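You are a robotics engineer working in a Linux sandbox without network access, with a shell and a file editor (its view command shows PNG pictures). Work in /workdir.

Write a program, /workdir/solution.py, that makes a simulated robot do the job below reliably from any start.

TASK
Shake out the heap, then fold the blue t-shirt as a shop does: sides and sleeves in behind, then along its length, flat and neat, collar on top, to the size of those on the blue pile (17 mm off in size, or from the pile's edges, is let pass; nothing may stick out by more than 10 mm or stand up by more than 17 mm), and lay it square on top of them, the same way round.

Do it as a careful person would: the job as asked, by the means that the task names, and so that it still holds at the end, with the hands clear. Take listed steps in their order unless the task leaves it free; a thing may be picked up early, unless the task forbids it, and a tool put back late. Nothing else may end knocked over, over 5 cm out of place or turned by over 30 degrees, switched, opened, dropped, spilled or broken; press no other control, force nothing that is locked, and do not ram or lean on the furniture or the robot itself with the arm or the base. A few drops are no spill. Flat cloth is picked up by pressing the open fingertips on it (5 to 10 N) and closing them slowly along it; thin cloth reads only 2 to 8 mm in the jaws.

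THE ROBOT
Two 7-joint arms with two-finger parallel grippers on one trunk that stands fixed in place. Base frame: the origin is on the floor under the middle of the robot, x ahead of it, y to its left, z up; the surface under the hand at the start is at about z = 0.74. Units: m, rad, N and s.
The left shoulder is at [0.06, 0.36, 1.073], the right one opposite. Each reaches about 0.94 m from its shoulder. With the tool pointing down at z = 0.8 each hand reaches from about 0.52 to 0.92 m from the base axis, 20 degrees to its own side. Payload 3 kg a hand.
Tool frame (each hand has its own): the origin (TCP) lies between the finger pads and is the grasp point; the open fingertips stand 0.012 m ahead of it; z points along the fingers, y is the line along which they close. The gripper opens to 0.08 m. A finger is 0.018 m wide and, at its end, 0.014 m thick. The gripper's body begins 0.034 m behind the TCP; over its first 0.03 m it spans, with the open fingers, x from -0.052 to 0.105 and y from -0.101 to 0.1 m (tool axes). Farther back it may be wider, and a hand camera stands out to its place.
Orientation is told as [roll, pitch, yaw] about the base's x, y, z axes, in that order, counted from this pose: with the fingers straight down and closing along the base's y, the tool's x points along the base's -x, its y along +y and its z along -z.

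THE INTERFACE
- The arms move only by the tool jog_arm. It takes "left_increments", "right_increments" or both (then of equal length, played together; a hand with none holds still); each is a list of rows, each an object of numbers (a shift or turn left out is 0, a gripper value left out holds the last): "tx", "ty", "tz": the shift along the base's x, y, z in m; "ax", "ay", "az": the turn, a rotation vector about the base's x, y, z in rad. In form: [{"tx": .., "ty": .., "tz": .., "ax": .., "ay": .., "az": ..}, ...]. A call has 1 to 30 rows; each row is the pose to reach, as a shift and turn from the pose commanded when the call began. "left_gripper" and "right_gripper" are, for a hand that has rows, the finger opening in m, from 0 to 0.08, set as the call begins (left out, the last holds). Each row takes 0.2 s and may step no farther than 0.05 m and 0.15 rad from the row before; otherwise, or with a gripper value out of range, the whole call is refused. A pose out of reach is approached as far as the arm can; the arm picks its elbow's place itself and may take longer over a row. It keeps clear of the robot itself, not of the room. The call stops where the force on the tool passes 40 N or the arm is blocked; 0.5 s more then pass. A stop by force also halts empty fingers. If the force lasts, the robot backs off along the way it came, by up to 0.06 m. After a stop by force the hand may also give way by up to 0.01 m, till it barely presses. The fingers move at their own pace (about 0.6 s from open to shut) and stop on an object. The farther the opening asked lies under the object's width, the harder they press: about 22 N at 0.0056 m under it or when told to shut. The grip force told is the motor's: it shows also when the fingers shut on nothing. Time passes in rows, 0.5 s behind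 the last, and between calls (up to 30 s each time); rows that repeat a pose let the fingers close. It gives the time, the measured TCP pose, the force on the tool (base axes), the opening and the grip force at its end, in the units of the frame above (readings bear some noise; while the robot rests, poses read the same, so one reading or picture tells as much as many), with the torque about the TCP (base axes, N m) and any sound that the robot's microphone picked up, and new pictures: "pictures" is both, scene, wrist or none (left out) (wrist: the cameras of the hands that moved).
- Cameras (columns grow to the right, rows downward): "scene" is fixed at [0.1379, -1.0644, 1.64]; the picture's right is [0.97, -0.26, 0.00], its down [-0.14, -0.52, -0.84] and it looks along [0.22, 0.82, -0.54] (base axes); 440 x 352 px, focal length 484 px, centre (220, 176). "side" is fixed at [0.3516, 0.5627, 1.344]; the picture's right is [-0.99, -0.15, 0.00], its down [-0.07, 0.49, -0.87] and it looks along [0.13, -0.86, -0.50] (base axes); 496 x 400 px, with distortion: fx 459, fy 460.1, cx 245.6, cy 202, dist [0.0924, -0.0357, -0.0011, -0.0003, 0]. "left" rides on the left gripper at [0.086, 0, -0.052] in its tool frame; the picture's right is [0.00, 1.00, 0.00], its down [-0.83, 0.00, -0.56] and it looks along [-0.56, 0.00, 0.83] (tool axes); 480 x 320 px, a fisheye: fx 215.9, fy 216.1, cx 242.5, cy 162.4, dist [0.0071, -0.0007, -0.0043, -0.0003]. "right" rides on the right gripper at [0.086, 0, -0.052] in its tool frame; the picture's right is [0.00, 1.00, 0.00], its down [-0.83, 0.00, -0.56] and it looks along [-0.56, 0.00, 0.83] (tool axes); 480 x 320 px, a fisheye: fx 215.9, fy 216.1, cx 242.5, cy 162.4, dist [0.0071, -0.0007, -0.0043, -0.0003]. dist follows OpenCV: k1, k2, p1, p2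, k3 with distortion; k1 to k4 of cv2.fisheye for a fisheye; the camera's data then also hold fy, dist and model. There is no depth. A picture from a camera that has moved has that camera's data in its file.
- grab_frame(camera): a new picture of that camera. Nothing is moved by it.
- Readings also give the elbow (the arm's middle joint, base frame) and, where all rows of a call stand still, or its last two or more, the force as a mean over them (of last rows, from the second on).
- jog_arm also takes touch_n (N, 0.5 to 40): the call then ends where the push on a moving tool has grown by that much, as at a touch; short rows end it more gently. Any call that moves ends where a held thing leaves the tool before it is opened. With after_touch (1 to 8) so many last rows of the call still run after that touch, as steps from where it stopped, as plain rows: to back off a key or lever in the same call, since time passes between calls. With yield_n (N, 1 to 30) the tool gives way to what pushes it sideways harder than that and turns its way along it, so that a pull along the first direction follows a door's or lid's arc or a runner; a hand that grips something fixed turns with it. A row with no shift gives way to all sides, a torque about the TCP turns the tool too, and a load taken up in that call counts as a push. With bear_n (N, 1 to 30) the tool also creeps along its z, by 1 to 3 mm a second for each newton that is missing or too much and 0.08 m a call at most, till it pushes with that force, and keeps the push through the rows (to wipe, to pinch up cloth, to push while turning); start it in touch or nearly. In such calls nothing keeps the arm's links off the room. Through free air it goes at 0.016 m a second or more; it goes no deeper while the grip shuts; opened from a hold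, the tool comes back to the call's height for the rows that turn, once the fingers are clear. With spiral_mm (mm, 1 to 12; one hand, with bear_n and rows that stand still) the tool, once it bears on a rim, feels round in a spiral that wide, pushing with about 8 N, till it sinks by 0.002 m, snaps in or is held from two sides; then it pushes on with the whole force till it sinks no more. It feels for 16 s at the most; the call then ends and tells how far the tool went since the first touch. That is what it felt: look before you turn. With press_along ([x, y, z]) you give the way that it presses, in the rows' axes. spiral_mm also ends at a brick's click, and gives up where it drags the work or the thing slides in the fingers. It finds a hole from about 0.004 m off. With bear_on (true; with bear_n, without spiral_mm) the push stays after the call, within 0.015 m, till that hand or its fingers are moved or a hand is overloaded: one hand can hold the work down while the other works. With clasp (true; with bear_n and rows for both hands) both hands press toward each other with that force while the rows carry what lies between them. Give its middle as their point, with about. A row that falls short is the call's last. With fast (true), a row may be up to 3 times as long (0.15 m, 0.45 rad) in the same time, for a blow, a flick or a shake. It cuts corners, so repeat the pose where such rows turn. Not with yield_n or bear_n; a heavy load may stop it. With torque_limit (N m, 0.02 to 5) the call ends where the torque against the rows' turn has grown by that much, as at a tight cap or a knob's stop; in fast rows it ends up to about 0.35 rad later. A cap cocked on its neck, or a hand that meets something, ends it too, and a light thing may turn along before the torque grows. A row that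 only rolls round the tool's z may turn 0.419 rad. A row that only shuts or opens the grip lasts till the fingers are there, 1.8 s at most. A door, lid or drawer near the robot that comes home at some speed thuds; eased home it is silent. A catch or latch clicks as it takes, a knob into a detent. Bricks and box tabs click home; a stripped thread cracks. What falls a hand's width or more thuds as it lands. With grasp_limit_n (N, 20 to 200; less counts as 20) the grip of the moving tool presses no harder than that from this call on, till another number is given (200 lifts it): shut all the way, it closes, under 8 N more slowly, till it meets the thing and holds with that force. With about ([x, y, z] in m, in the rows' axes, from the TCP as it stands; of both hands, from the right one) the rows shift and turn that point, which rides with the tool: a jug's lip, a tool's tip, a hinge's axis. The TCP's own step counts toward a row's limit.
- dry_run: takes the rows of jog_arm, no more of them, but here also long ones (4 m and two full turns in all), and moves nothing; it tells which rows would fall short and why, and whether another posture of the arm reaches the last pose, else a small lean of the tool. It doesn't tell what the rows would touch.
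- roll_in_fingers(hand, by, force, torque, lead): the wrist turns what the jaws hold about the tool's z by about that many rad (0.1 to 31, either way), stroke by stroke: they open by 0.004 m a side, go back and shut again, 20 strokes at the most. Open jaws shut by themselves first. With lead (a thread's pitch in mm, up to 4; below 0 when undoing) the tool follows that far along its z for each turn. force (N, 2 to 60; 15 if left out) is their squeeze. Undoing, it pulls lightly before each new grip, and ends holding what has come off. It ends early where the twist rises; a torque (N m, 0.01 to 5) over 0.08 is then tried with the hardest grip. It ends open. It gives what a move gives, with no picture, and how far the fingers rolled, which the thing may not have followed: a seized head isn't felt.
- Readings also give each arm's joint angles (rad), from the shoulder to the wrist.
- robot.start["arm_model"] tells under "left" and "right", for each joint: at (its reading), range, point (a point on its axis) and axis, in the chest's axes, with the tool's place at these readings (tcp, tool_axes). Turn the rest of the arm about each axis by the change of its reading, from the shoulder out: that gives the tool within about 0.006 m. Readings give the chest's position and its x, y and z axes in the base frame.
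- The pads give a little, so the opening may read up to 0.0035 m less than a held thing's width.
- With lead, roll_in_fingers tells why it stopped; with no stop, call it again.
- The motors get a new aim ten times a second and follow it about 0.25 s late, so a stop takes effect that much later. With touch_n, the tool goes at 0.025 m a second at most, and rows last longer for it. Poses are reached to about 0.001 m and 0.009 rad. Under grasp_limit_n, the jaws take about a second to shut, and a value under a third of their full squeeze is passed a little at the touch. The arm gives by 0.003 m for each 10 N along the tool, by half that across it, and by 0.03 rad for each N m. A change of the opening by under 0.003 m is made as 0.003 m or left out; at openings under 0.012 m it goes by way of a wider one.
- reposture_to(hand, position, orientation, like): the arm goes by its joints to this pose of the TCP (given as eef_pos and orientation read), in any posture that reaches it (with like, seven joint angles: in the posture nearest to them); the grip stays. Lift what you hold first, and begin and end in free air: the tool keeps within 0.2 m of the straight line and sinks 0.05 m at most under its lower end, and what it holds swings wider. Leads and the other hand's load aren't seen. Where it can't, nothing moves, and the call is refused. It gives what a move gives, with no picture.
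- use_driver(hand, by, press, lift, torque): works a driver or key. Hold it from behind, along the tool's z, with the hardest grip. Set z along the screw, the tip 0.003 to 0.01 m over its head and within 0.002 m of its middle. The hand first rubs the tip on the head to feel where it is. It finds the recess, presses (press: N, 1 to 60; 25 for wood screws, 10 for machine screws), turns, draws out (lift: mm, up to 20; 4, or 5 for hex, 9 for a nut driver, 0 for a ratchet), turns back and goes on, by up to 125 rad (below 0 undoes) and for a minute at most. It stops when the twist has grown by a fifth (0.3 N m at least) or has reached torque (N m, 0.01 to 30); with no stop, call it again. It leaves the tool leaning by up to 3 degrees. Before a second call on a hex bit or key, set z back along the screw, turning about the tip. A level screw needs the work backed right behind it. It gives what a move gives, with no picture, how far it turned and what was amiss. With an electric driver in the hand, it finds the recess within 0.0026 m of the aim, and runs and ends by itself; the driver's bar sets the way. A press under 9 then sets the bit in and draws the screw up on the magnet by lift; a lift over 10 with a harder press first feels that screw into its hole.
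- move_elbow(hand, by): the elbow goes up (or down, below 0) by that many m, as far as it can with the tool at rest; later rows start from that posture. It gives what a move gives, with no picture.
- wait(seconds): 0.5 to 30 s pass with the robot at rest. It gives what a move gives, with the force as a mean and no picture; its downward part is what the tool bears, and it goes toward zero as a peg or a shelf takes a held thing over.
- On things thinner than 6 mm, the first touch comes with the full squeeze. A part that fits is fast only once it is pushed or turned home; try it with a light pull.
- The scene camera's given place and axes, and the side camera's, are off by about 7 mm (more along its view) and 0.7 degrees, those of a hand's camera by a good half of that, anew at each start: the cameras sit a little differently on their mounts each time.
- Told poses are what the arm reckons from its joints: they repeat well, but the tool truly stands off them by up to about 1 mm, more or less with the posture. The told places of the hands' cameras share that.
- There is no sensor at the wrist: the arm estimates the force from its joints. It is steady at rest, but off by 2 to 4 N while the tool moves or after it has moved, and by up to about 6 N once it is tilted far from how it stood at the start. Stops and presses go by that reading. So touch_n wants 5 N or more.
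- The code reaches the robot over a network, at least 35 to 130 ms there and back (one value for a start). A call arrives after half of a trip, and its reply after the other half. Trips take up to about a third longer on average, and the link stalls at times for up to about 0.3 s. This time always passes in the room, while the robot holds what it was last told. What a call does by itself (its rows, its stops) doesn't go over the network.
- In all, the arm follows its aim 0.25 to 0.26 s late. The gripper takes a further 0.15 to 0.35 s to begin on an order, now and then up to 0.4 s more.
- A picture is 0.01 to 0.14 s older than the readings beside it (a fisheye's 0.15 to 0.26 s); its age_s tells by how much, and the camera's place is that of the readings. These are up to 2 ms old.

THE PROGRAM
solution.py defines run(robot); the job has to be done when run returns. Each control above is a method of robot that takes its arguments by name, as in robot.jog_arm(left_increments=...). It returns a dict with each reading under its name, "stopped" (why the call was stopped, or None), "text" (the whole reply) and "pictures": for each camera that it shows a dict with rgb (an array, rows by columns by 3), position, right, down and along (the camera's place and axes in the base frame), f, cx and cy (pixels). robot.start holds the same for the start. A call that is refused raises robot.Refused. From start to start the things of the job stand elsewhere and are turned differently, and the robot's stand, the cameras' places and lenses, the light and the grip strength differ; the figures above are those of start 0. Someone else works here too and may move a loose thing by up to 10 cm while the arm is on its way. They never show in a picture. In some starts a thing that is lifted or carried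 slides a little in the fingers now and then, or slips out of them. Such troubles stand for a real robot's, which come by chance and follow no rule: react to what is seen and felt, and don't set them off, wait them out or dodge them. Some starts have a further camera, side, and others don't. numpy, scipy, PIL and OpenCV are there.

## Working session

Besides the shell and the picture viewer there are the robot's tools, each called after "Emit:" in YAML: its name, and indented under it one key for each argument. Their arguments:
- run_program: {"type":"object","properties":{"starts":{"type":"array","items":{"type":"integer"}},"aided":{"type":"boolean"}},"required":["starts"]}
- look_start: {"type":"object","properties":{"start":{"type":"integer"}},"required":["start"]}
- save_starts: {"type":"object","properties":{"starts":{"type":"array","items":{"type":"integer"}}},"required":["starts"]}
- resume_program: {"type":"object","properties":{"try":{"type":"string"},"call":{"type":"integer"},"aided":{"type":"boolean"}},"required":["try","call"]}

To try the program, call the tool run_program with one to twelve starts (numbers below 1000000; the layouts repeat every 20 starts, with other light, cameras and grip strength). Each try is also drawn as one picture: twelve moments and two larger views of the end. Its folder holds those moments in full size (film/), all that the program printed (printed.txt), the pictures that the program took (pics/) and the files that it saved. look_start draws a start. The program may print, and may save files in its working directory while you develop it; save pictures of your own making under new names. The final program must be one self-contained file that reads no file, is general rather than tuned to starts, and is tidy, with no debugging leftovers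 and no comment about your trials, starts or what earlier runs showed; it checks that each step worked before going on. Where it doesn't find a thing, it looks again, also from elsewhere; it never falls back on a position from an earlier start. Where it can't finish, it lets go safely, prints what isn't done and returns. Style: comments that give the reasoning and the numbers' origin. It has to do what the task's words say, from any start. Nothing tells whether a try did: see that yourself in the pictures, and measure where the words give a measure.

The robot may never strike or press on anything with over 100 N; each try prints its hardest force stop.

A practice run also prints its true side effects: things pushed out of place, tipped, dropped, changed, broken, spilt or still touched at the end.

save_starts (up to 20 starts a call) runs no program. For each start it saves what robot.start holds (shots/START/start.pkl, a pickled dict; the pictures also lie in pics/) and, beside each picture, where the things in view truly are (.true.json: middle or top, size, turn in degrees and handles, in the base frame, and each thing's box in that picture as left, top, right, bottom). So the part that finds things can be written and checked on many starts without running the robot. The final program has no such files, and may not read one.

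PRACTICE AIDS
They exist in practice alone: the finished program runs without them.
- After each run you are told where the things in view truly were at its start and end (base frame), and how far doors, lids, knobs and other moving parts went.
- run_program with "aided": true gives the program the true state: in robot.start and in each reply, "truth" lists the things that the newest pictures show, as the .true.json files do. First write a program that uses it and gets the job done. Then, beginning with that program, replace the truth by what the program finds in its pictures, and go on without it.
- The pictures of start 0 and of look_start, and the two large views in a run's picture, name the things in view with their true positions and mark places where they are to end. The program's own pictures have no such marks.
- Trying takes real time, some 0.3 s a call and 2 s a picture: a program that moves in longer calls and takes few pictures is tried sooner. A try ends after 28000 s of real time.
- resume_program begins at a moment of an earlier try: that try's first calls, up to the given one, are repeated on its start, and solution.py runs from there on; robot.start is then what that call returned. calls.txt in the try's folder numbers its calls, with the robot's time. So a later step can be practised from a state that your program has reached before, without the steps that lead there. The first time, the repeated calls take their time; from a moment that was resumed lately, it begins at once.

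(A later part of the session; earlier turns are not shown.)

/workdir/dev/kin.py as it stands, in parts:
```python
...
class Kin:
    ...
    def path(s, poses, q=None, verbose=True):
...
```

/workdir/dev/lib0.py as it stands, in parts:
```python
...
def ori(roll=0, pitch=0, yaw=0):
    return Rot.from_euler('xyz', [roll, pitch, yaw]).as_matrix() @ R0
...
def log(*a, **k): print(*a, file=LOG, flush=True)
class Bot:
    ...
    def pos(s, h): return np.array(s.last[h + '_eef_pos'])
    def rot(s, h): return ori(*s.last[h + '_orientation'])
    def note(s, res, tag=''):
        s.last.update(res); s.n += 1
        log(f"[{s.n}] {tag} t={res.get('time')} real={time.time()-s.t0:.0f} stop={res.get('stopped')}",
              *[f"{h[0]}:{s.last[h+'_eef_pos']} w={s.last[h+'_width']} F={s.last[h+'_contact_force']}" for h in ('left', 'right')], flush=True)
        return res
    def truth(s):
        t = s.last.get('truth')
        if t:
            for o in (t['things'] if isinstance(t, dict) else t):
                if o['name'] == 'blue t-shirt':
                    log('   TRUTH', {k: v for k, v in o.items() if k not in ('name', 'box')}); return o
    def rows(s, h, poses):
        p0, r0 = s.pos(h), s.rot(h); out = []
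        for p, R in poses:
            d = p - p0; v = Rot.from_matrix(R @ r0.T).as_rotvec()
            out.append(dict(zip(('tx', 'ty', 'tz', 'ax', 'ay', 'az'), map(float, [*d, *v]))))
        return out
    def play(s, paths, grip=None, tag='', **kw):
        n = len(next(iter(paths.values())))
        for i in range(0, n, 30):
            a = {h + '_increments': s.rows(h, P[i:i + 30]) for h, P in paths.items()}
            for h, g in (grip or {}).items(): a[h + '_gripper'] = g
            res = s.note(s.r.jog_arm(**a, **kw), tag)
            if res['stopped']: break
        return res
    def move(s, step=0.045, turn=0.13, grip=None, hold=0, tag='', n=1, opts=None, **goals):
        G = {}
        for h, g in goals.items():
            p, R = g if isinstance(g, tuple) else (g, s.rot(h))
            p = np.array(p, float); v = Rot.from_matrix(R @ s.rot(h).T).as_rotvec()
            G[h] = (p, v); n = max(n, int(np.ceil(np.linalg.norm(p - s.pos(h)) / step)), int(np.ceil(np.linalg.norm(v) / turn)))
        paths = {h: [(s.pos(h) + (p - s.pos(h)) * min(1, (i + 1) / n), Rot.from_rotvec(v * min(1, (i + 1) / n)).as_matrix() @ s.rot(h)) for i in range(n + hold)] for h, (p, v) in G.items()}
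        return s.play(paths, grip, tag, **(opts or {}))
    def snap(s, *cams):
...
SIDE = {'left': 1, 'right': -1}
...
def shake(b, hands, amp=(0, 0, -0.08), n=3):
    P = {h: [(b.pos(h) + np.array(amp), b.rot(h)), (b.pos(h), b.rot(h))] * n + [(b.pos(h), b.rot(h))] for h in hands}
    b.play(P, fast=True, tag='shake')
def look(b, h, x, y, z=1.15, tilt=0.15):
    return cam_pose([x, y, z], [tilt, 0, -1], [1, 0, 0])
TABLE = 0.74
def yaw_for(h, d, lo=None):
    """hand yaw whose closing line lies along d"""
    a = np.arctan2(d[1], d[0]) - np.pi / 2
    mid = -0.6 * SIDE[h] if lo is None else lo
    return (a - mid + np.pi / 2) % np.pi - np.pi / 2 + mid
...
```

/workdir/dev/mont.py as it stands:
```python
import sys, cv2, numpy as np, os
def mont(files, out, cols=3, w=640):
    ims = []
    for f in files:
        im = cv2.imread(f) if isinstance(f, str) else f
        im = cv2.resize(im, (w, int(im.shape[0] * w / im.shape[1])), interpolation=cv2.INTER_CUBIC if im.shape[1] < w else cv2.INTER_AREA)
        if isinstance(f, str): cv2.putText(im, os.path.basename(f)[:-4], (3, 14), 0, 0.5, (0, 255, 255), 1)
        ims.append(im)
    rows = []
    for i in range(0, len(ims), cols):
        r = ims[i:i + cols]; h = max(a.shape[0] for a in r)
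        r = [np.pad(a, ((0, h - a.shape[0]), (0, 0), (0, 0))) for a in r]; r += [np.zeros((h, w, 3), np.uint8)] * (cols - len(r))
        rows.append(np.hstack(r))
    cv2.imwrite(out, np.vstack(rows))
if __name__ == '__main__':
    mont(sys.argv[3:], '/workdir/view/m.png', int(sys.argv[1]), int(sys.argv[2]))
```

Emit:
resume_program:
  try: "005_start0"
  call: 37
  aided: true

```text
start 0: the program ran to its end; ended at 85 s after 26 calls; force stops 1, the hardest at 40 N; side effects: none; picture: runs/006_start0/film.png
truly, at the start (base frame, m): blue t-shirt middle [0.42, -0.087, 0.774], its own corners (two of the hem, then the upper outer ends) [[0.409, -0.12, 0.741], [0.398, -0.063, 0.742], [0.411, 0.026, 0.741], [0.463, -0.14, 0.741]], the middle of its top edge [0.415, -0.062, 0.797], 18% lying open; folded blue t-shirt middle [0.438, -0.314, 0.771], turned -75.0 degrees; icing bottle middle [0.548, -0.59, 0.791], turned -90.0 degrees; icing bottle middle [0.468, -0.59, 0.791], turned -90.0 degrees; folded blue t-shirt middle [0.448, -0.302, 0.75], turned -77.0 degrees; icing bottle middle [0.388, -0.59, 0.791], turned -90.0 degrees; grass nozzle middle [0.498, -0.66, 0.756], turned -90.0 degrees; star nozzle middle [0.438, -0.66, 0.759], turned -90.0 degrees; washing basket middle [0.773, -0.37, 0.777], turned -90.0 degrees; round nozzle middle [0.378, -0.66, 0.758], turned -90.0 degrees
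truly, at the end (base frame, m): blue t-shirt middle [0.61, 0.032, 0.746], its own corners (two of the hem, then the upper outer ends) [[0.394, -0.115, 0.742], [0.422, 0.197, 0.742], [0.691, 0.265, 0.753], [0.667, -0.187, 0.76]], the middle of its top edge [0.622, 0.038, 0.75], 71% lying open; folded blue t-shirt middle [0.438, -0.314, 0.771], turned -75.0 degrees; folded blue t-shirt middle [0.448, -0.302, 0.75], turned -77.0 degrees; icing bottle middle [0.548, -0.59, 0.791], turned -90.0 degrees; icing bottle middle [0.468, -0.59, 0.791], turned -90.0 degrees; washing basket middle [0.793, -0.385, 0.777], turned -89.0 degrees; icing bottle middle [0.388, -0.59, 0.791], turned -90.0 degrees; grass nozzle middle [0.498, -0.66, 0.756], turned -90.0 degrees; star nozzle middle [0.438, -0.66, 0.759], turned -90.0 degrees
truly, parts that move: light switch rocker turns from -7 (shut) to 7 (open) degrees: 7 at the start, 7 to 7 on the way, 7 at the end
```

```bash
cd /workdir; ls runs/006*/pics/*.png | xargs -n1 basename | tr '\n' ' '; grep -v TRUTH runs/006*/log.txt | cut -c1-200; python3 dev/mont.py 4 480 $(ls runs/006*/pics/*.png | tail -12)
```

```text
049_side.png 050_left.png 055_right.png 056_left.png 059_right.png 060_left.png 062_left.png 063_right.png 068_left.png 069_right.png 070_side.png 074_side.png 079_left.png 080_side.png [1] snap ('left',) t=53.5 real=1
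[2]  t=56.8 real=4 stop=None l:[0.6517, 0.272, 0.8096] w=0.0398 F=[-0.1, 0.1, -1.6] r:[0.4746, -0.0359, 0.81] w=0.04 F=[-1.8, 1.3, -2.5]
[3]  t=57.9 real=7 stop=None l:[0.6512, 0.2736, 0.7586] w=0.0398 F=[-0.6, -0.5, -1.9] r:[0.4752, -0.036, 0.7591] w=0.04 F=[0.5, 2.1, -0.8]
[4] bear t=59.0 real=14 stop=None l:[0.6517, 0.2732, 0.7532] w=0.0398 F=[-2.7, 1.5, 9.2] r:[0.4753, -0.0359, 0.7549] w=0.0403 F=[-0.9, 0.1, 9.6]
[6] snap ('right', 'left') t=59.0 real=19
[7] shut t=65.1 real=55 stop=None l:[0.6519, 0.2725, 0.7533] w=0.0035 F=[-1.3, -0.9, 6.9] r:[0.476, -0.0351, 0.7549] w=0.0045 F=[0.0, 1.3, 6.7]
[9] snap ('right', 'left') t=65.1 real=59
[10]  t=67.0 real=69 stop=None l:[0.6504, 0.2744, 0.7998] w=0.0032 F=[-0.2, 0.4, -1.8] r:[0.4752, -0.0368, 0.8009] w=0.0043 F=[0.1, 2.6, -2.5]
[12] snap ('left', 'right') t=67.0 real=72
[13]  t=69.7 real=92 stop=None l:[0.4511, 0.27, 1.2003] w=0.0032 F=[0.2, 1.1, -1.9] r:[0.4498, -0.15, 1.1994] w=0.0043 F=[-0.1, 1.4, -2.6]
[14]  t=71.7 real=104 stop=stopped in row 4 (left hand): the force on the tool changed by as much as was asked; the commanded pose now lies on the row's line, as far along as the tool got l:[0.4495, 0
[15] shake t=73.6 real=119 stop=None l:[0.4493, 0.2973, 1.2007] w=0.0035 F=[-1.2, -2.1, -1.8] r:[0.4492, -0.177, 1.2014] w=0.0043 F=[-2.4, 4.0, -2.5]
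[18] snap ('left', 'right', 'side') t=73.6 real=124
[19]  t=75.4 real=136 stop=None l:[0.3304, 0.2964, 1.049] w=0.0035 F=[0.7, -1.2, -0.9] r:[0.331, -0.177, 1.0487] w=0.0043 F=[-1.4, 3.0, -2.4]
[20]  t=78.3 real=161 stop=None l:[0.6791, 0.2979, 0.7703] w=0.0035 F=[-1.6, -1.3, -0.8] r:[0.6806, -0.1769, 0.7784] w=0.0043 F=[-2.0, 2.2, 14.8]
[21] snap ('side',) t=78.3 real=164
[22]  t=80.9 real=185 stop=None l:[0.6794, 0.2982, 0.7704] w=0.0495 F=[-1.0, -0.5, -1.3] r:[0.6808, -0.1761, 0.7781] w=0.0495 F=[0.1, 1.9, -2.0]
[23]  t=82.0 real=188 stop=None l:[0.6797, 0.2984, 0.8501] w=0.0495 F=[-0.3, 0.4, -0.3] r:[0.6792, -0.1774, 0.8511] w=0.0495 F=[-1.9, 0.9, -0.6]
[24]  t=85.1 real=191 stop=None l:[0.5545, 0.0595, 1.1162] w=0.0795 F=[0.7, -0.9, -1.3] r:[0.5514, -0.349, 1.0487] w=0.0495 F=[-0.8, 2.0, -2.4]
[26] snap ('left', 'side') t=85.1 real=193
```

View /workdir/view/m.png

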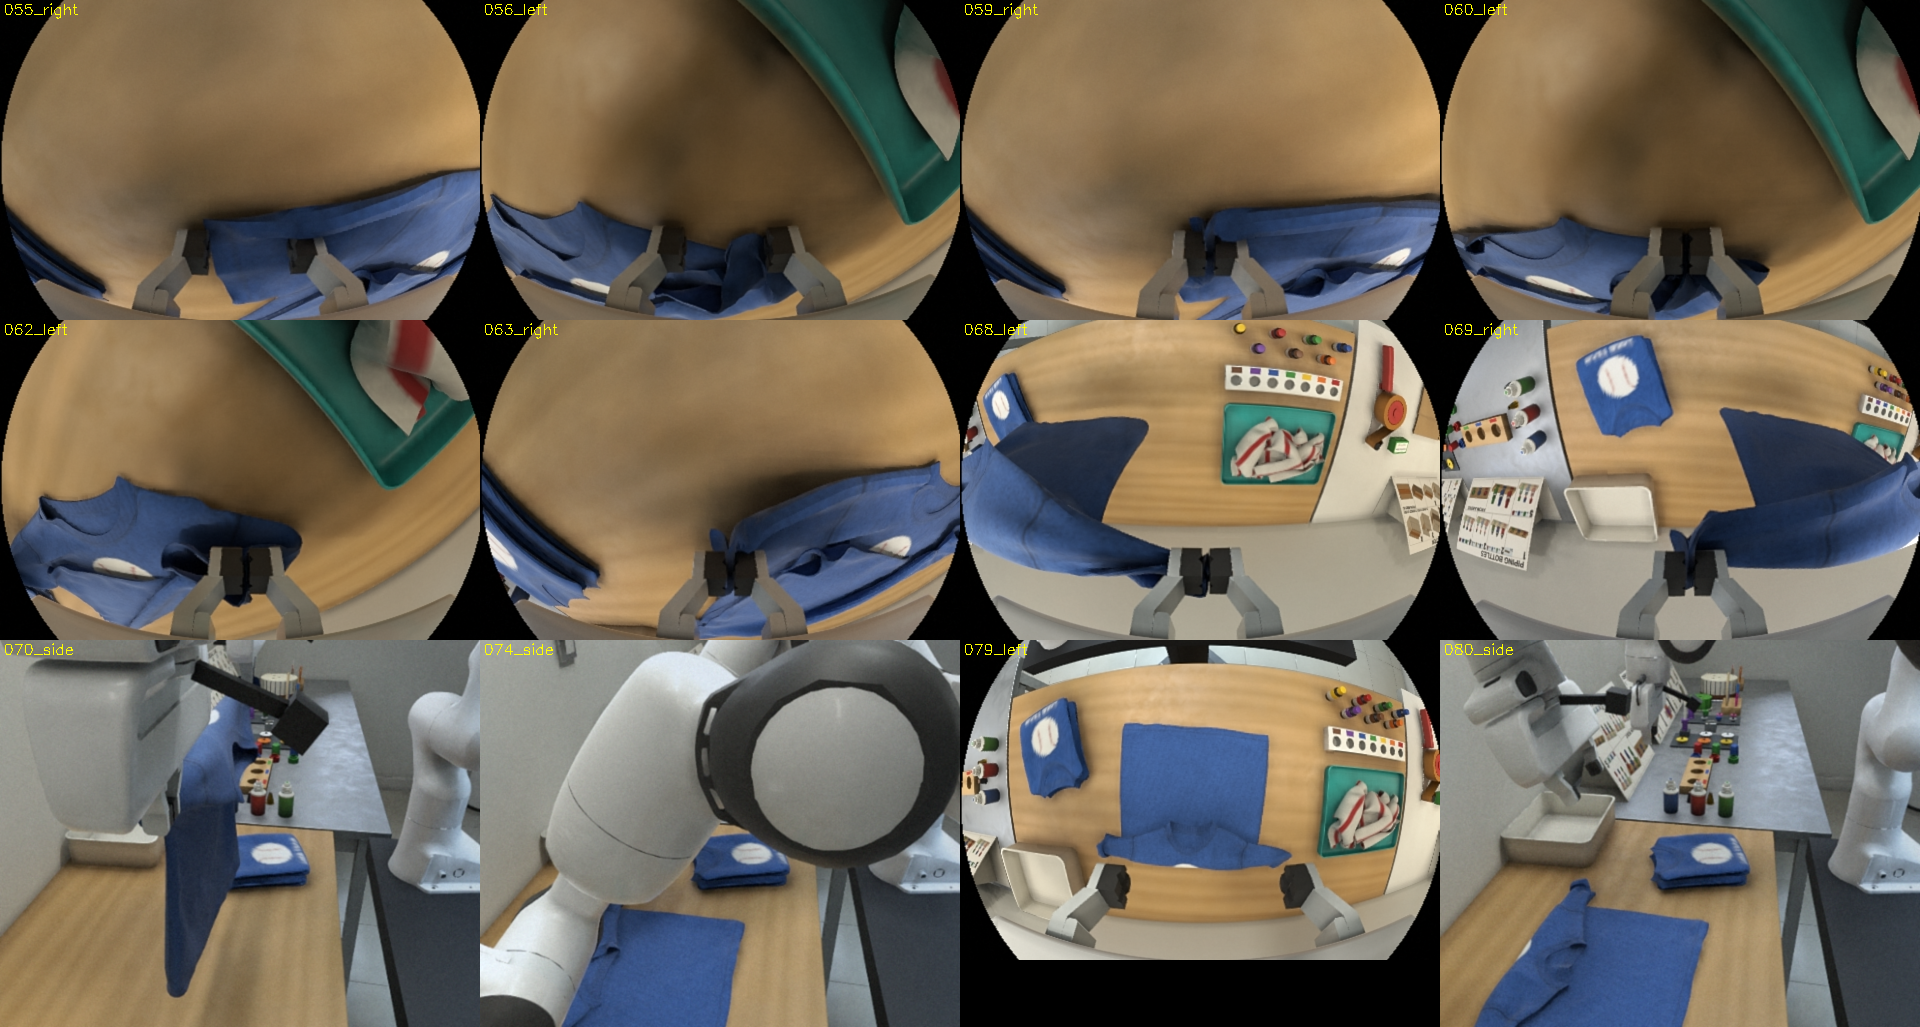

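```bash
cd /workdir; cat > dev/vis.py <<'EOF'
import json, numpy as np, cv2
def load(f):
    c = json.load(open(f[:-4] + '.json')); c = {k: (np.array(v) if isinstance(v, list) else v) for k, v in c.items()}
    c['rgb'] = cv2.imread(f)[:, :, ::-1].copy(); return c
def project(c, P):
    d = np.asarray(P, float) - c['position']; x, y, z = d @ c['right'], d @ c['down'], d @ c['along']
    if c.get('model') == 'fisheye':
        r = np.hypot(x, y) + 1e-12; t = np.arctan2(r, z); k = c['dist']; t2 = t * t
        s = t * (1 + t2 * (k[0] + t2 * (k[1] + t2 * (k[2] + t2 * k[3])))) / r
        u, v = x * s, y * s
    else:
        u, v = x / z, y / z
        if 'dist' in c:
            k = c['dist']; r2 = u * u + v * v; f = 1 + k[0] * r2 + k[1] * r2 * r2; u, v = u * f, v * f
    return np.stack([c['f'] * u + c['cx'], c.get('fy', c['f']) * v + c['cy']], -1)
def ortho(c, z=0.744, xr=(0.25, 0.92), yr=(-0.55, 0.45), res=0.001, grid=True):
    xs = np.arange(xr[1], xr[0], -res); ys = np.arange(yr[1], yr[0], -res)
    X, Y = np.meshgrid(xs, ys, indexing='ij'); uv = project(c, np.stack([X, Y, np.full_like(X, z)], -1)).astype(np.float32)
    im = cv2.remap(c['rgb'], uv[..., 0], uv[..., 1], cv2.INTER_CUBIC)[:, :, ::-1].copy()
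    if grid:
        for x in np.arange(np.ceil(xr[0] * 10) / 10, xr[1], 0.1):
            for y in np.arange(np.ceil(yr[0] * 10) / 10, yr[1], 0.1):
                cv2.drawMarker(im, (int(round((yr[1] - y) / res)), int(round((xr[1] - x) / res))), (0, 255, 255), cv2.MARKER_CROSS, 5)
            cv2.putText(im, '%.1f' % x, (0, int((xr[1] - x) / res)), 0, 0.4, (0, 255, 255))
        for y in np.arange(np.ceil(yr[0] * 10) / 10, yr[1], 0.1): cv2.putText(im, '%.1f' % y, (int((yr[1] - y) / res), 10), 0, 0.4, (0, 255, 255))
    return im
EOF
python3 - <<'EOF'
import sys; sys.path.insert(0,'dev')
from vis import *; import glob
a=ortho(load('runs/005_start0/pics/046_left.png'),xr=(0.3,0.8),yr=(-0.3,0.35)); b=ortho(load('runs/006_start0/pics/079_left.png'),xr=(0.3,0.8),yr=(-0.3,0.35))
c=ortho(load('runs/003_start0/pics/003_right.png'),z=0.78,xr=(0.28,0.6),yr=(-0.47,-0.15),res=0.00064)
cv2.imwrite('view/m.png',np.hstack([a[:500],b[:500],c[:500]]))
for i in range(20):
    P=[o for f in glob.glob(f'shots/{i}/pics/*.true.json') for o in json.load(open(f))['things'] if o['name']=='folded blue t-shirt']
    p=max(P,key=lambda o:o['centre'][2]); t=np.radians(p['yaw']+90); ax=np.array([np.cos(t),np.sin(t)]); lf=np.array([-ax[1],ax[0]])
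    g=np.array(p['centre'][:2])+0.095*ax+0.075*lf; print(i,np.round(g,2),'%.3f'%np.linalg.norm(g-[0.06,0.36]),end=' | ')
EOF
grep TRUTH runs/006*/log.txt | tail -1
```

```text
0 [ 0.51 -0.22] 0.732 | 1 [ 0.56 -0.28] 0.806 | 2 [ 0.52 -0.26] 0.777 | 3 [ 0.68 -0.25] 0.869 | 4 [ 0.5  -0.22] 0.727 | 5 [ 0.5  -0.28] 0.776 | 6 [ 0.54 -0.3 ] 0.817 | 7 [ 0.59 -0.38] 0.911 | 8 [ 0.6 -0.3] 0.850 | 9 [ 0.59 -0.27] 0.826 | 10 [ 0.67 -0.3 ] 0.895 | 11 [ 0.54 -0.29] 0.811 | 12 [ 0.53 -0.24] 0.760 | 13 [ 0.6  -0.35] 0.889 | 14 [ 0.49 -0.24] 0.742 | 15 [ 0.52 -0.3 ] 0.805 | 16 [ 0.52 -0.23] 0.748 | 17 [ 0.52 -0.25] 0.765 | 18 [ 0.5  -0.24] 0.744 | 19 [ 0.57 -0.36] 0.881 |    TRUTH {'centre': [0.61, 0.032, 0.746], 'corners': [[0.394, -0.115, 0.742], [0.704, -0.192, 0.746], [0.713, 0.266, 0.742], [0.422, 0.197, 0.742]], 'top_z': 0.772, 'own_corners': [[0.394, -0.115, 0.742], [0.422, 0.197, 0.742], [0.691, 0.265, 0.753], [0.667, -0.187, 0.76]], 'lies_open': 0.71, 'neck': [0.622, 0.038, 0.75]}
```

View /workdir/view/m.png

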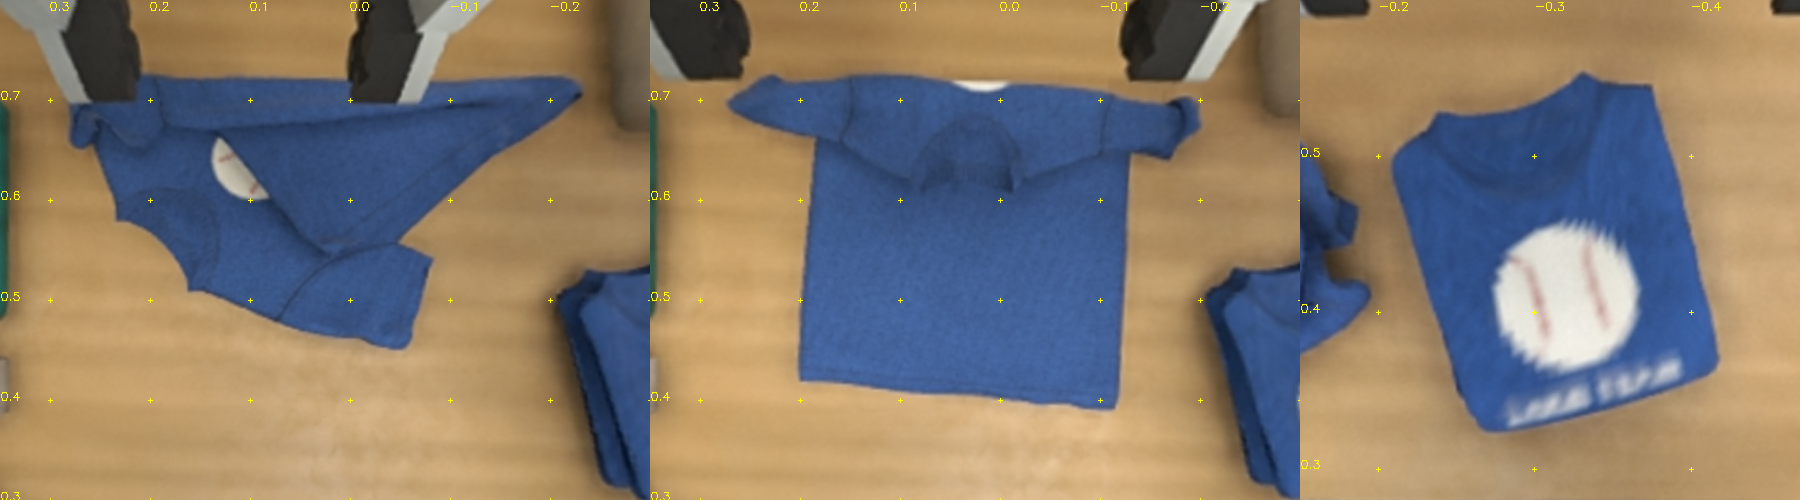

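```bash
cd /workdir; cat >> dev/lib0.py <<'EOF'
def unit(v): v = np.array(v, float); return v / np.linalg.norm(v)
def pinch(b, G, opening=0.04, force=7, z=TABLE, above=0.019, snap=True):
    R = {h: (a if np.ndim(a) else ori(0, 0, a)) for h, (p, a) in G.items()}
    b.move(**{h: ([p[0], p[1], z + 0.09], R[h]) for h, (p, a) in G.items()}, grip={h: opening[h] if isinstance(opening, dict) else opening for h in G})
    b.move(**{h: ([p[0], p[1], z + above], R[h]) for h, (p, a) in G.items()}, step=0.03)
    b.move(**{h: b.pos(h) for h in G}, hold=2, opts=dict(bear_n=force), tag='bear')
    if snap: b.snap(*G)
    b.move(**{h: b.pos(h) for h in G}, grip={h: 0 for h in G}, opts=dict(bear_n=force, grasp_limit_n=60), tag='shut')
def release(b, hands, w=0.03, up=0.08):
    b.move(**{h: b.pos(h) for h in hands}, grip={h: w for h in hands})
    b.move(**{h: b.pos(h) + [0, 0, up] for h in hands}, step=0.03)
def view(b, x=0.5, y=0.07, z=1.2):
    b.move(left=look(b, 'left', x, y, z), right=([0.5, -0.3, 1.0], ori()), grip={'left': 0.08})
    b.snap('left', 'side'); return b.truth()
EOF
cat > dev/e5.py <<'EOF'
def run(robot):
    b = Bot(robot)
    b.snap('left')
    o = b.truth()
    A, C, B, D = [np.array(p[:2]) for p in o['own_corners']]
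    u = unit(C - A); v = np.array([u[1], -u[0]])
    H = np.pi / 2
    pinch(b, {'right': (A + 0.015 * u + 0.009 * v, yaw_for('right', v, H)), 'left': (C - 0.015 * u + 0.009 * v, yaw_for('left', v, -H))}, 0.03)
    y0 = 0.07; hw = 0.1415
    def both(x, z, **k): b.move(left=([x, y0 + hw, z], ori(0, 0, -H)), right=([x, y0 - hw, z], ori(0, 0, H)), **k)
    both(0.45, 1.22)
    shake(b, ['left', 'right'])
    b.snap('left', 'right', 'side')
    both(0.33, 1.16); both(0.71, 0.80, step=0.035); both(0.745, 0.765, step=0.02)
    release(b, ['left', 'right'])
    o = view(b)
    A, C, B, D = [np.array(p[:2]) for p in o['own_corners']]
    u = unit(C - A); mid = (A + C) / 2; v = np.array([-u[1], u[0]])
    for near, far, hem, s in (('right', 'left', C, 1), ('left', 'right', A, -1)):
        tip = max((B, D), key=lambda p: s * (p - mid) @ u)
        w = s * u
        pinch(b, {far: (hem - 0.009 * w + 0.015 * v, yaw_for(far, w, 0)), near: (tip - 0.012 * w - 0.008 * v, yaw_for(near, w, 0))}, 0.03)
        P = {}
        for h in (near, far):
            p = b.pos(h); d = (p[:2] - mid) @ w - 0.006 - 0.092
            end = np.r_[p[:2] - (2 * d + 0.006) * w, TABLE + 0.024]
            P[h] = [(p + (end - p) * (1 - np.cos(t)) / 2 + [0, 0, 0.6 * d * np.sin(t)], b.rot(h)) for t in np.linspace(0, np.pi, 16)[1:]]
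        b.play(P, tag='fold')
        b.snap('left', 'right', 'side')
        release(b, ['left', 'right'])
        o = view(b)
EOF
cat dev/lib0.py dev/e5.py > solution.py; tail -1 runs/006_start0/calls.txt
```

```text
63 85.2 s grab_frame
```

Emit:
resume_program:
  try: "006_start0"
  call: 63
  aided: true

```text
start 0: the program ran to its end; ended at 155 s after 50 calls; force stops 0; side effects: none; picture: runs/007_start0/film.png
truly, at the start (base frame, m): blue t-shirt middle [0.42, -0.087, 0.774], its own corners (two of the hem, then the upper outer ends) [[0.409, -0.12, 0.741], [0.398, -0.063, 0.742], [0.411, 0.026, 0.741], [0.463, -0.14, 0.741]], the middle of its top edge [0.415, -0.062, 0.797], 18% lying open; folded blue t-shirt middle [0.438, -0.314, 0.771], turned -75.0 degrees; icing bottle middle [0.548, -0.59, 0.791], turned -90.0 degrees; icing bottle middle [0.468, -0.59, 0.791], turned -90.0 degrees; folded blue t-shirt middle [0.448, -0.302, 0.75], turned -77.0 degrees; icing bottle middle [0.388, -0.59, 0.791], turned -90.0 degrees; grass nozzle middle [0.498, -0.66, 0.756], turned -90.0 degrees; star nozzle middle [0.438, -0.66, 0.759], turned -90.0 degrees; washing basket middle [0.773, -0.37, 0.777], turned -90.0 degrees; round nozzle middle [0.378, -0.66, 0.758], turned -90.0 degrees
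truly, at the end (base frame, m): blue t-shirt middle [0.553, 0.051, 0.746], its own corners (two of the hem, then the upper outer ends) [[0.77, -0.088, 0.749], [0.776, 0.12, 0.752], [0.418, 0.042, 0.756], [0.43, -0.138, 0.743]], the middle of its top edge [0.36, 0.105, 0.743], 71% lying open; folded blue t-shirt middle [0.438, -0.314, 0.771], turned -75.0 degrees; folded blue t-shirt middle [0.448, -0.302, 0.75], turned -77.0 degrees; icing bottle middle [0.468, -0.59, 0.791], turned -90.0 degrees; icing bottle middle [0.548, -0.59, 0.791], turned -90.0 degrees; icing bottle middle [0.388, -0.59, 0.791], turned -90.0 degrees; washing basket middle [0.793, -0.385, 0.777], turned -89.0 degrees; grass nozzle middle [0.498, -0.66, 0.756], turned -90.0 degrees; star nozzle middle [0.438, -0.66, 0.759], turned -90.0 degrees
```

```bash
cd /workdir; ls runs/007*/pics/*.png | xargs -n1 basename | tr '\n' ' '; grep -v TRUTH runs/007*/log.txt | cut -c1-170 | grep -v "stop=None.*w=0.0[38].*w=0.0[38]"; grep TRUTH runs/007*/log.txt | uniq | sed 's/.*top_z/top_z/' | tail -8
```

```text
082_side.png 083_left.png 088_right.png 089_left.png 094_left.png 095_right.png 096_side.png 105_left.png 106_side.png 111_left.png 112_right.png 116_left.png 117_right.png 118_side.png 123_left.png 124_side.png 129_right.png 130_left.png 134_left.png 135_right.png 136_side.png 140_left.png 141_side.png [1] snap ('left',) t=85.2 real=1
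[2]  t=89.5 real=5 stop=None l:[0.43, 0.1817, 0.8298] w=0.03 F=[-0.9, 0.1, 1.2] r:[0.4036, -0.1015, 0.8305] w=0.0295 F=[0.1, 0.5, -1.5]
[3]  t=90.8 real=10 stop=None l:[0.4295, 0.1808, 0.7592] w=0.03 F=[-1.0, 0.3, -0.4] r:[0.4039, -0.1015, 0.7586] w=0.0295 F=[-1.7, 1.7, -1.4]
[4] bear t=91.9 real=18 stop=None l:[0.4296, 0.1814, 0.754] w=0.0295 F=[0.0, 0.3, 5.1] r:[0.4043, -0.1013, 0.7543] w=0.0295 F=[-1.7, 0.7, 7.2]
[6] snap ('right', 'left') t=91.9 real=22
[7] shut t=93.4 real=32 stop=None l:[0.4298, 0.1811, 0.754] w=0.003 F=[1.2, 0.1, 6.8] r:[0.4052, -0.1007, 0.7545] w=0.004 F=[2.1, 0.3, 8.1]
[8]  t=96.2 real=53 stop=None l:[0.4495, 0.2118, 1.217] w=0.003 F=[0.2, -0.5, -2.6] r:[0.4486, -0.0729, 1.2155] w=0.004 F=[-0.3, 0.0, -2.4]
[9] shake t=98.3 real=67 stop=None l:[0.4497, 0.2118, 1.2175] w=0.003 F=[-0.3, 0.4, -2.6] r:[0.4486, -0.0728, 1.2155] w=0.004 F=[0.8, 3.4, -2.7]
[12] snap ('left', 'right', 'side') t=98.3 real=72
[13]  t=99.8 real=79 stop=None l:[0.3291, 0.2114, 1.1595] w=0.003 F=[1.2, -0.1, -0.3] r:[0.3297, -0.0716, 1.1597] w=0.004 F=[-0.9, 2.0, -2.5]
[14]  t=103.3 real=101 stop=None l:[0.71, 0.212, 0.8002] w=0.003 F=[-0.3, 0.2, -1.4] r:[0.7099, -0.0707, 0.8018] w=0.004 F=[-1.2, 1.0, -0.1]
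[15]  t=104.6 real=110 stop=None l:[0.7454, 0.2106, 0.765] w=0.003 F=[-0.5, -0.9, -1.8] r:[0.7457, -0.0722, 0.7633] w=0.004 F=[-2.5, 1.4, -2.1]
[20] snap ('left', 'side') t=110.8 real=127
[25] snap ('left', 'right') t=118.1 real=149
[26] shut t=123.8 real=180 stop=None l:[0.755, 0.2097, 0.7545] w=0.0027 F=[-3.8, -1.2, 7.0] r:[0.4209, 0.2793, 0.7552] w=0.0035 F=[-2.6, -1.0, 6.8]
[27] fold t=127.4 real=201 stop=None l:[0.7539, 0.1136, 0.7597] w=0.0025 F=[-1.6, 0.3, 2.0] r:[0.4203, 0.0426, 0.7592] w=0.0035 F=[-0.5, 0.3, -0.4]
[30] snap ('left', 'right', 'side') t=127.4 real=206
[31]  t=128.7 real=214 stop=None l:[0.7539, 0.1138, 0.7596] w=0.0295 F=[-1.6, 0.2, 1.3] r:[0.4203, 0.0426, 0.7587] w=0.0305 F=[0.4, 0.2, 0.6]
[32]  t=129.9 real=220 stop=None l:[0.7533, 0.1141, 0.8384] w=0.0295 F=[-0.3, 0.4, -0.9] r:[0.4209, 0.042, 0.8379] w=0.0305 F=[-1.4, 3.2, -3.7]
[33]  t=133.0 real=223 stop=None l:[0.5554, 0.0715, 1.1166] w=0.0795 F=[1.7, -1.2, -0.5] r:[0.4995, -0.2988, 1.0005] w=0.0305 F=[0.3, -0.6, -1.7]
[35] snap ('left', 'side') t=133.0 real=226
[40] snap ('right', 'left') t=141.7 real=247
[41] shut t=147.3 real=283 stop=None l:[0.4463, -0.1156, 0.7544] w=0.0032 F=[0.0, -0.3, 6.1] r:[0.7547, -0.0759, 0.7543] w=0.0022 F=[-1.4, 0.6, 7.1]
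[42] fold t=149.2 real=295 stop=None l:[0.4458, -0.0998, 0.7817] w=0.0032 F=[1.0, 1.0, -2.3] r:[0.7533, -0.0726, 0.7602] w=0.002 F=[-0.8, 1.6, -2.1]
[45] snap ('left', 'right', 'side') t=149.2 real=301
[48]  t=155.0 real=317 stop=None l:[0.5547, 0.0705, 1.1162] w=0.0795 F=[0.1, 0.4, -0.2] r:[0.4998, -0.3002, 0.9999] w=0.03 F=[-2.1, 2.8, -2.3]
[50] snap ('left', 'side') t=155.0 real=319
top_z': 1.224, 'own_corners': [[0.447, -0.088, 1.208], [0.449, 0.225, 1.207], [0.419, 0.252, 0.856], [0.429, -0.099, 0.855]], 'lies_open': 0.12, 'neck': [0.457, 0.088, 0.795]}
top_z': 0.77, 'own_corners': [[0.769, -0.086, 0.752], [0.769, 0.219, 0.753], [0.413, 0.29, 0.757], [0.438, -0.127, 0.75]], 'lies_open': 0.94, 'neck': [0.349, 0.094, 0.743]}
top_z': 0.77, 'own_corners': [[0.769, -0.086, 0.752], [0.771, 0.22, 0.743], [0.412, 0.289, 0.741], [0.438, -0.127, 0.75]], 'lies_open': 0.95, 'neck': [0.349, 0.094, 0.743]}
top_z': 0.771, 'own_corners': [[0.775, -0.078, 0.752], [0.769, 0.125, 0.747], [0.411, 0.042, 0.743], [0.443, -0.128, 0.75]], 'lies_open': 0.7, 'neck': [0.354, 0.099, 0.743]}
top_z': 0.77, 'own_corners': [[0.772, -0.077, 0.752], [0.769, 0.133, 0.752], [0.412, 0.05, 0.754], [0.435, -0.129, 0.75]], 'lies_open': 0.7, 'neck': [0.355, 0.111, 0.743]}
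top_z': 0.77, 'own_corners': [[0.773, -0.079, 0.748], [0.769, 0.133, 0.752], [0.412, 0.05, 0.754], [0.422, -0.137, 0.741]], 'lies_open': 0.71, 'neck': [0.355, 0.111, 0.743]}
top_z': 0.78, 'own_corners': [[0.768, -0.073, 0.758], [0.776, 0.12, 0.752], [0.418, 0.042, 0.756], [0.435, -0.116, 0.766]], 'lies_open': 0.7, 'neck': [0.36, 0.105, 0.743]}
top_z': 0.77, 'own_corners': [[0.77, -0.088, 0.749], [0.776, 0.12, 0.752], [0.418, 0.042, 0.756], [0.43, -0.138, 0.743]], 'lies_open': 0.71, 'neck': [0.36, 0.105, 0.743]}
```

```bash
cd /workdir; python3 - <<'EOF'
import sys; sys.path.insert(0,'dev')
from vis import *; from mont import mont
R='runs/007_start0/pics/'
o=lambda f: ortho(load(R+f),xr=(0.28,0.84),yr=(-0.25,0.39))
mont([o('105_left.png'),o('123_left.png'),o('140_left.png')]+[R+f for f in ['094_left.png','112_right.png','116_left.png','117_right.png','124_side.png','141_side.png']],'view/m.png',3,640)
EOF
```

```text
(no output)
```

View /workdir/view/m.png

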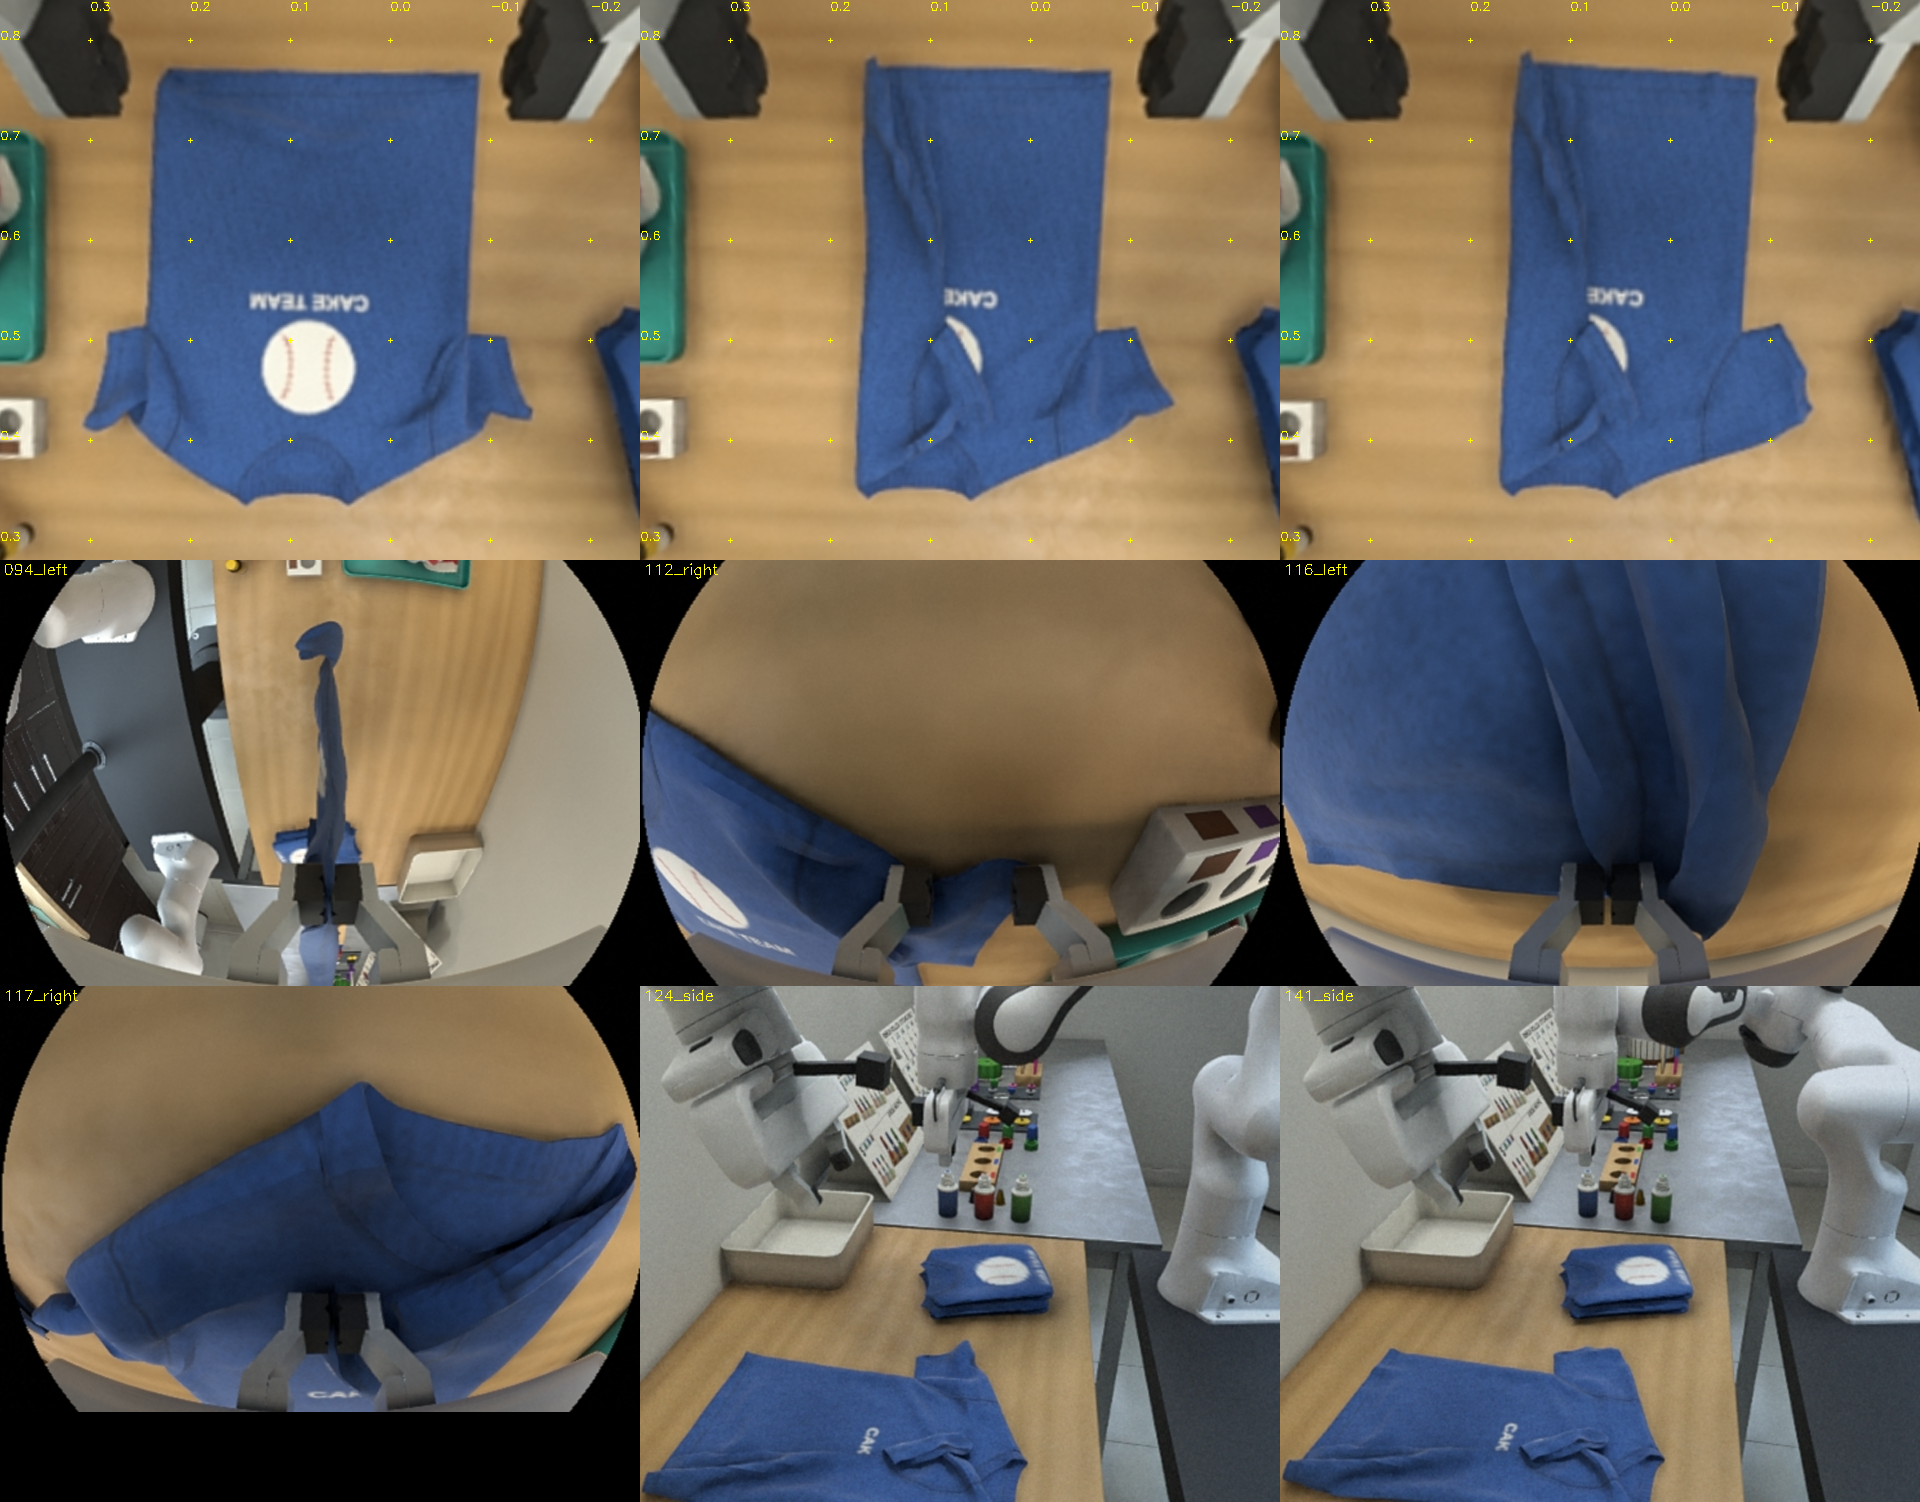

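```bash
cd /workdir; grep -n "147\.\|149\." runs/007_start0/calls.txt | head; python3 - <<'EOF'
s=open('dev/lib0.py').read()
s=s.replace("        return res\n    def truth","        extra = [l for l in res['text'].split('\\n') if not l.startswith(('time', 'left_', 'right_', 'chest', 'pictures', 'truth'))]\n        if extra: log('      TEXT', extra)\n        log('      Q', s.last['left_joint angles'], s.last['right_joint angles'], s.last['left_elbow'], s.last['right_elbow'])\n        return res\n    def truth")
open('dev/lib0.py','w').write(s)
EOF
cat > dev/e6.py <<'EOF'
def run(robot):
    b = Bot(robot)
    b.snap('left')
    H = np.pi / 2
    ends = {'left': np.array([0.445, 0.135, TABLE + 0.028]), 'right': np.array([0.755, 0.032, TABLE + 0.024])}
    P = {}
    for h in ends:
        p = b.pos(h); d = abs(ends[h][1] - p[1]) / 2
        P[h] = [(p + (ends[h] - p) * (1 - np.cos(t)) / 2 + [0, 0, 0.6 * d * np.sin(t)], b.rot(h)) for t in np.linspace(0, np.pi, 16)[1:]]
    log(robot.dry_run(**{h + '_increments': b.rows(h, P[h]) for h in P})['text'])
    log(b.last['text'])
    b.play(P, tag='fold')
    if np.linalg.norm(b.pos('left') - ends['left']) > 0.01:
        b.note(robot.move_elbow(hand='right', by=0.1))
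        b.move(left=(b.pos('left') + ends['left']) / 2 + [0, 0, 0.07], right=(b.pos('right') + ends['right']) / 2 + [0, 0, 0.03], step=0.025)
        b.move(**ends, step=0.025)
    b.snap('left', 'right')
    b.move(left=b.pos('left'), right=b.pos('right'), grip={'left': 0.02, 'right': 0.02})
    b.move(left=b.pos('left') + [0, 0.045, 0.002], right=b.pos('right') + [0, 0.04, 0.002], step=0.012)
    b.move(left=b.pos('left') + [0, 0.0, 0.08], right=b.pos('right') + [0, 0.0, 0.08])
    o = view(b)
    v = np.array([-1.0, 0.03]); yc = 0.072
    pinch(b, {'left': ([0.763, yc + 0.068], -H), 'right': ([0.758, yc - 0.068], H)}, 0.036)
    P = {}
    for h in SIDE:
        p = b.pos(h); end = np.r_[p[:2] + 0.345 * v, TABLE + 0.036]
        P[h] = [(p + (end - p) * (1 - np.cos(t)) / 2 + [0, 0, 0.11 * np.sin(t)], b.rot(h)) for t in np.linspace(0, np.pi, 21)[1:]]
    b.play(P, tag='length')
    b.snap('left', 'right', 'side')
    b.move(left=b.pos('left'), right=b.pos('right'), grip={'left': 0.02, 'right': 0.02})
    b.move(left=b.pos('left') + [-0.045, 0, 0.002], right=b.pos('right') + [-0.045, 0.0, 0.002], step=0.012)
    b.move(left=b.pos('left') + [0, 0.0, 0.08], right=b.pos('right') + [0, 0.0, 0.08])
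    o = view(b)
EOF
cat dev/lib0.py dev/e6.py > solution.py
```

```text
104:104 147.3 s jog_arm
105:105 149.2 s jog_arm
106:106 149.3 s grab_frame
107:107 149.3 s grab_frame
108:108 149.4 s grab_frame
```

Emit:
resume_program:
  try: "007_start0"
  call: 104
  aided: true

```text
start 0: the program ran to its end; ended at 178 s after 30 calls; force stops 0; side effects: none; picture: runs/008_start0/film.png
truly, at the start (base frame, m): blue t-shirt middle [0.42, -0.087, 0.774], its own corners (two of the hem, then the upper outer ends) [[0.409, -0.12, 0.741], [0.398, -0.063, 0.742], [0.411, 0.026, 0.741], [0.463, -0.14, 0.741]], the middle of its top edge [0.415, -0.062, 0.797], 18% lying open; folded blue t-shirt middle [0.438, -0.314, 0.771], turned -75.0 degrees; icing bottle middle [0.548, -0.59, 0.791], turned -90.0 degrees; icing bottle middle [0.468, -0.59, 0.791], turned -90.0 degrees; folded blue t-shirt middle [0.448, -0.302, 0.75], turned -77.0 degrees; icing bottle middle [0.388, -0.59, 0.791], turned -90.0 degrees; grass nozzle middle [0.498, -0.66, 0.756], turned -90.0 degrees; star nozzle middle [0.438, -0.66, 0.759], turned -90.0 degrees; washing basket middle [0.773, -0.37, 0.777], turned -90.0 degrees; round nozzle middle [0.378, -0.66, 0.758], turned -90.0 degrees
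truly, at the end (base frame, m): blue t-shirt middle [0.553, 0.054, 0.746], its own corners (two of the hem, then the upper outer ends) [[0.769, -0.088, 0.748], [0.776, 0.12, 0.752], [0.418, 0.042, 0.756], [0.456, -0.054, 0.773]], the middle of its top edge [0.36, 0.105, 0.743], 67% lying open; folded blue t-shirt middle [0.438, -0.314, 0.771], turned -75.0 degrees; folded blue t-shirt middle [0.448, -0.302, 0.75], turned -77.0 degrees; icing bottle middle [0.468, -0.59, 0.791], turned -90.0 degrees; icing bottle middle [0.548, -0.59, 0.791], turned -90.0 degrees; icing bottle middle [0.388, -0.59, 0.791], turned -90.0 degrees; washing basket middle [0.793, -0.385, 0.777], turned -89.0 degrees; grass nozzle middle [0.498, -0.66, 0.756], turned -90.0 degrees; star nozzle middle [0.438, -0.66, 0.759], turned -90.0 degrees
```

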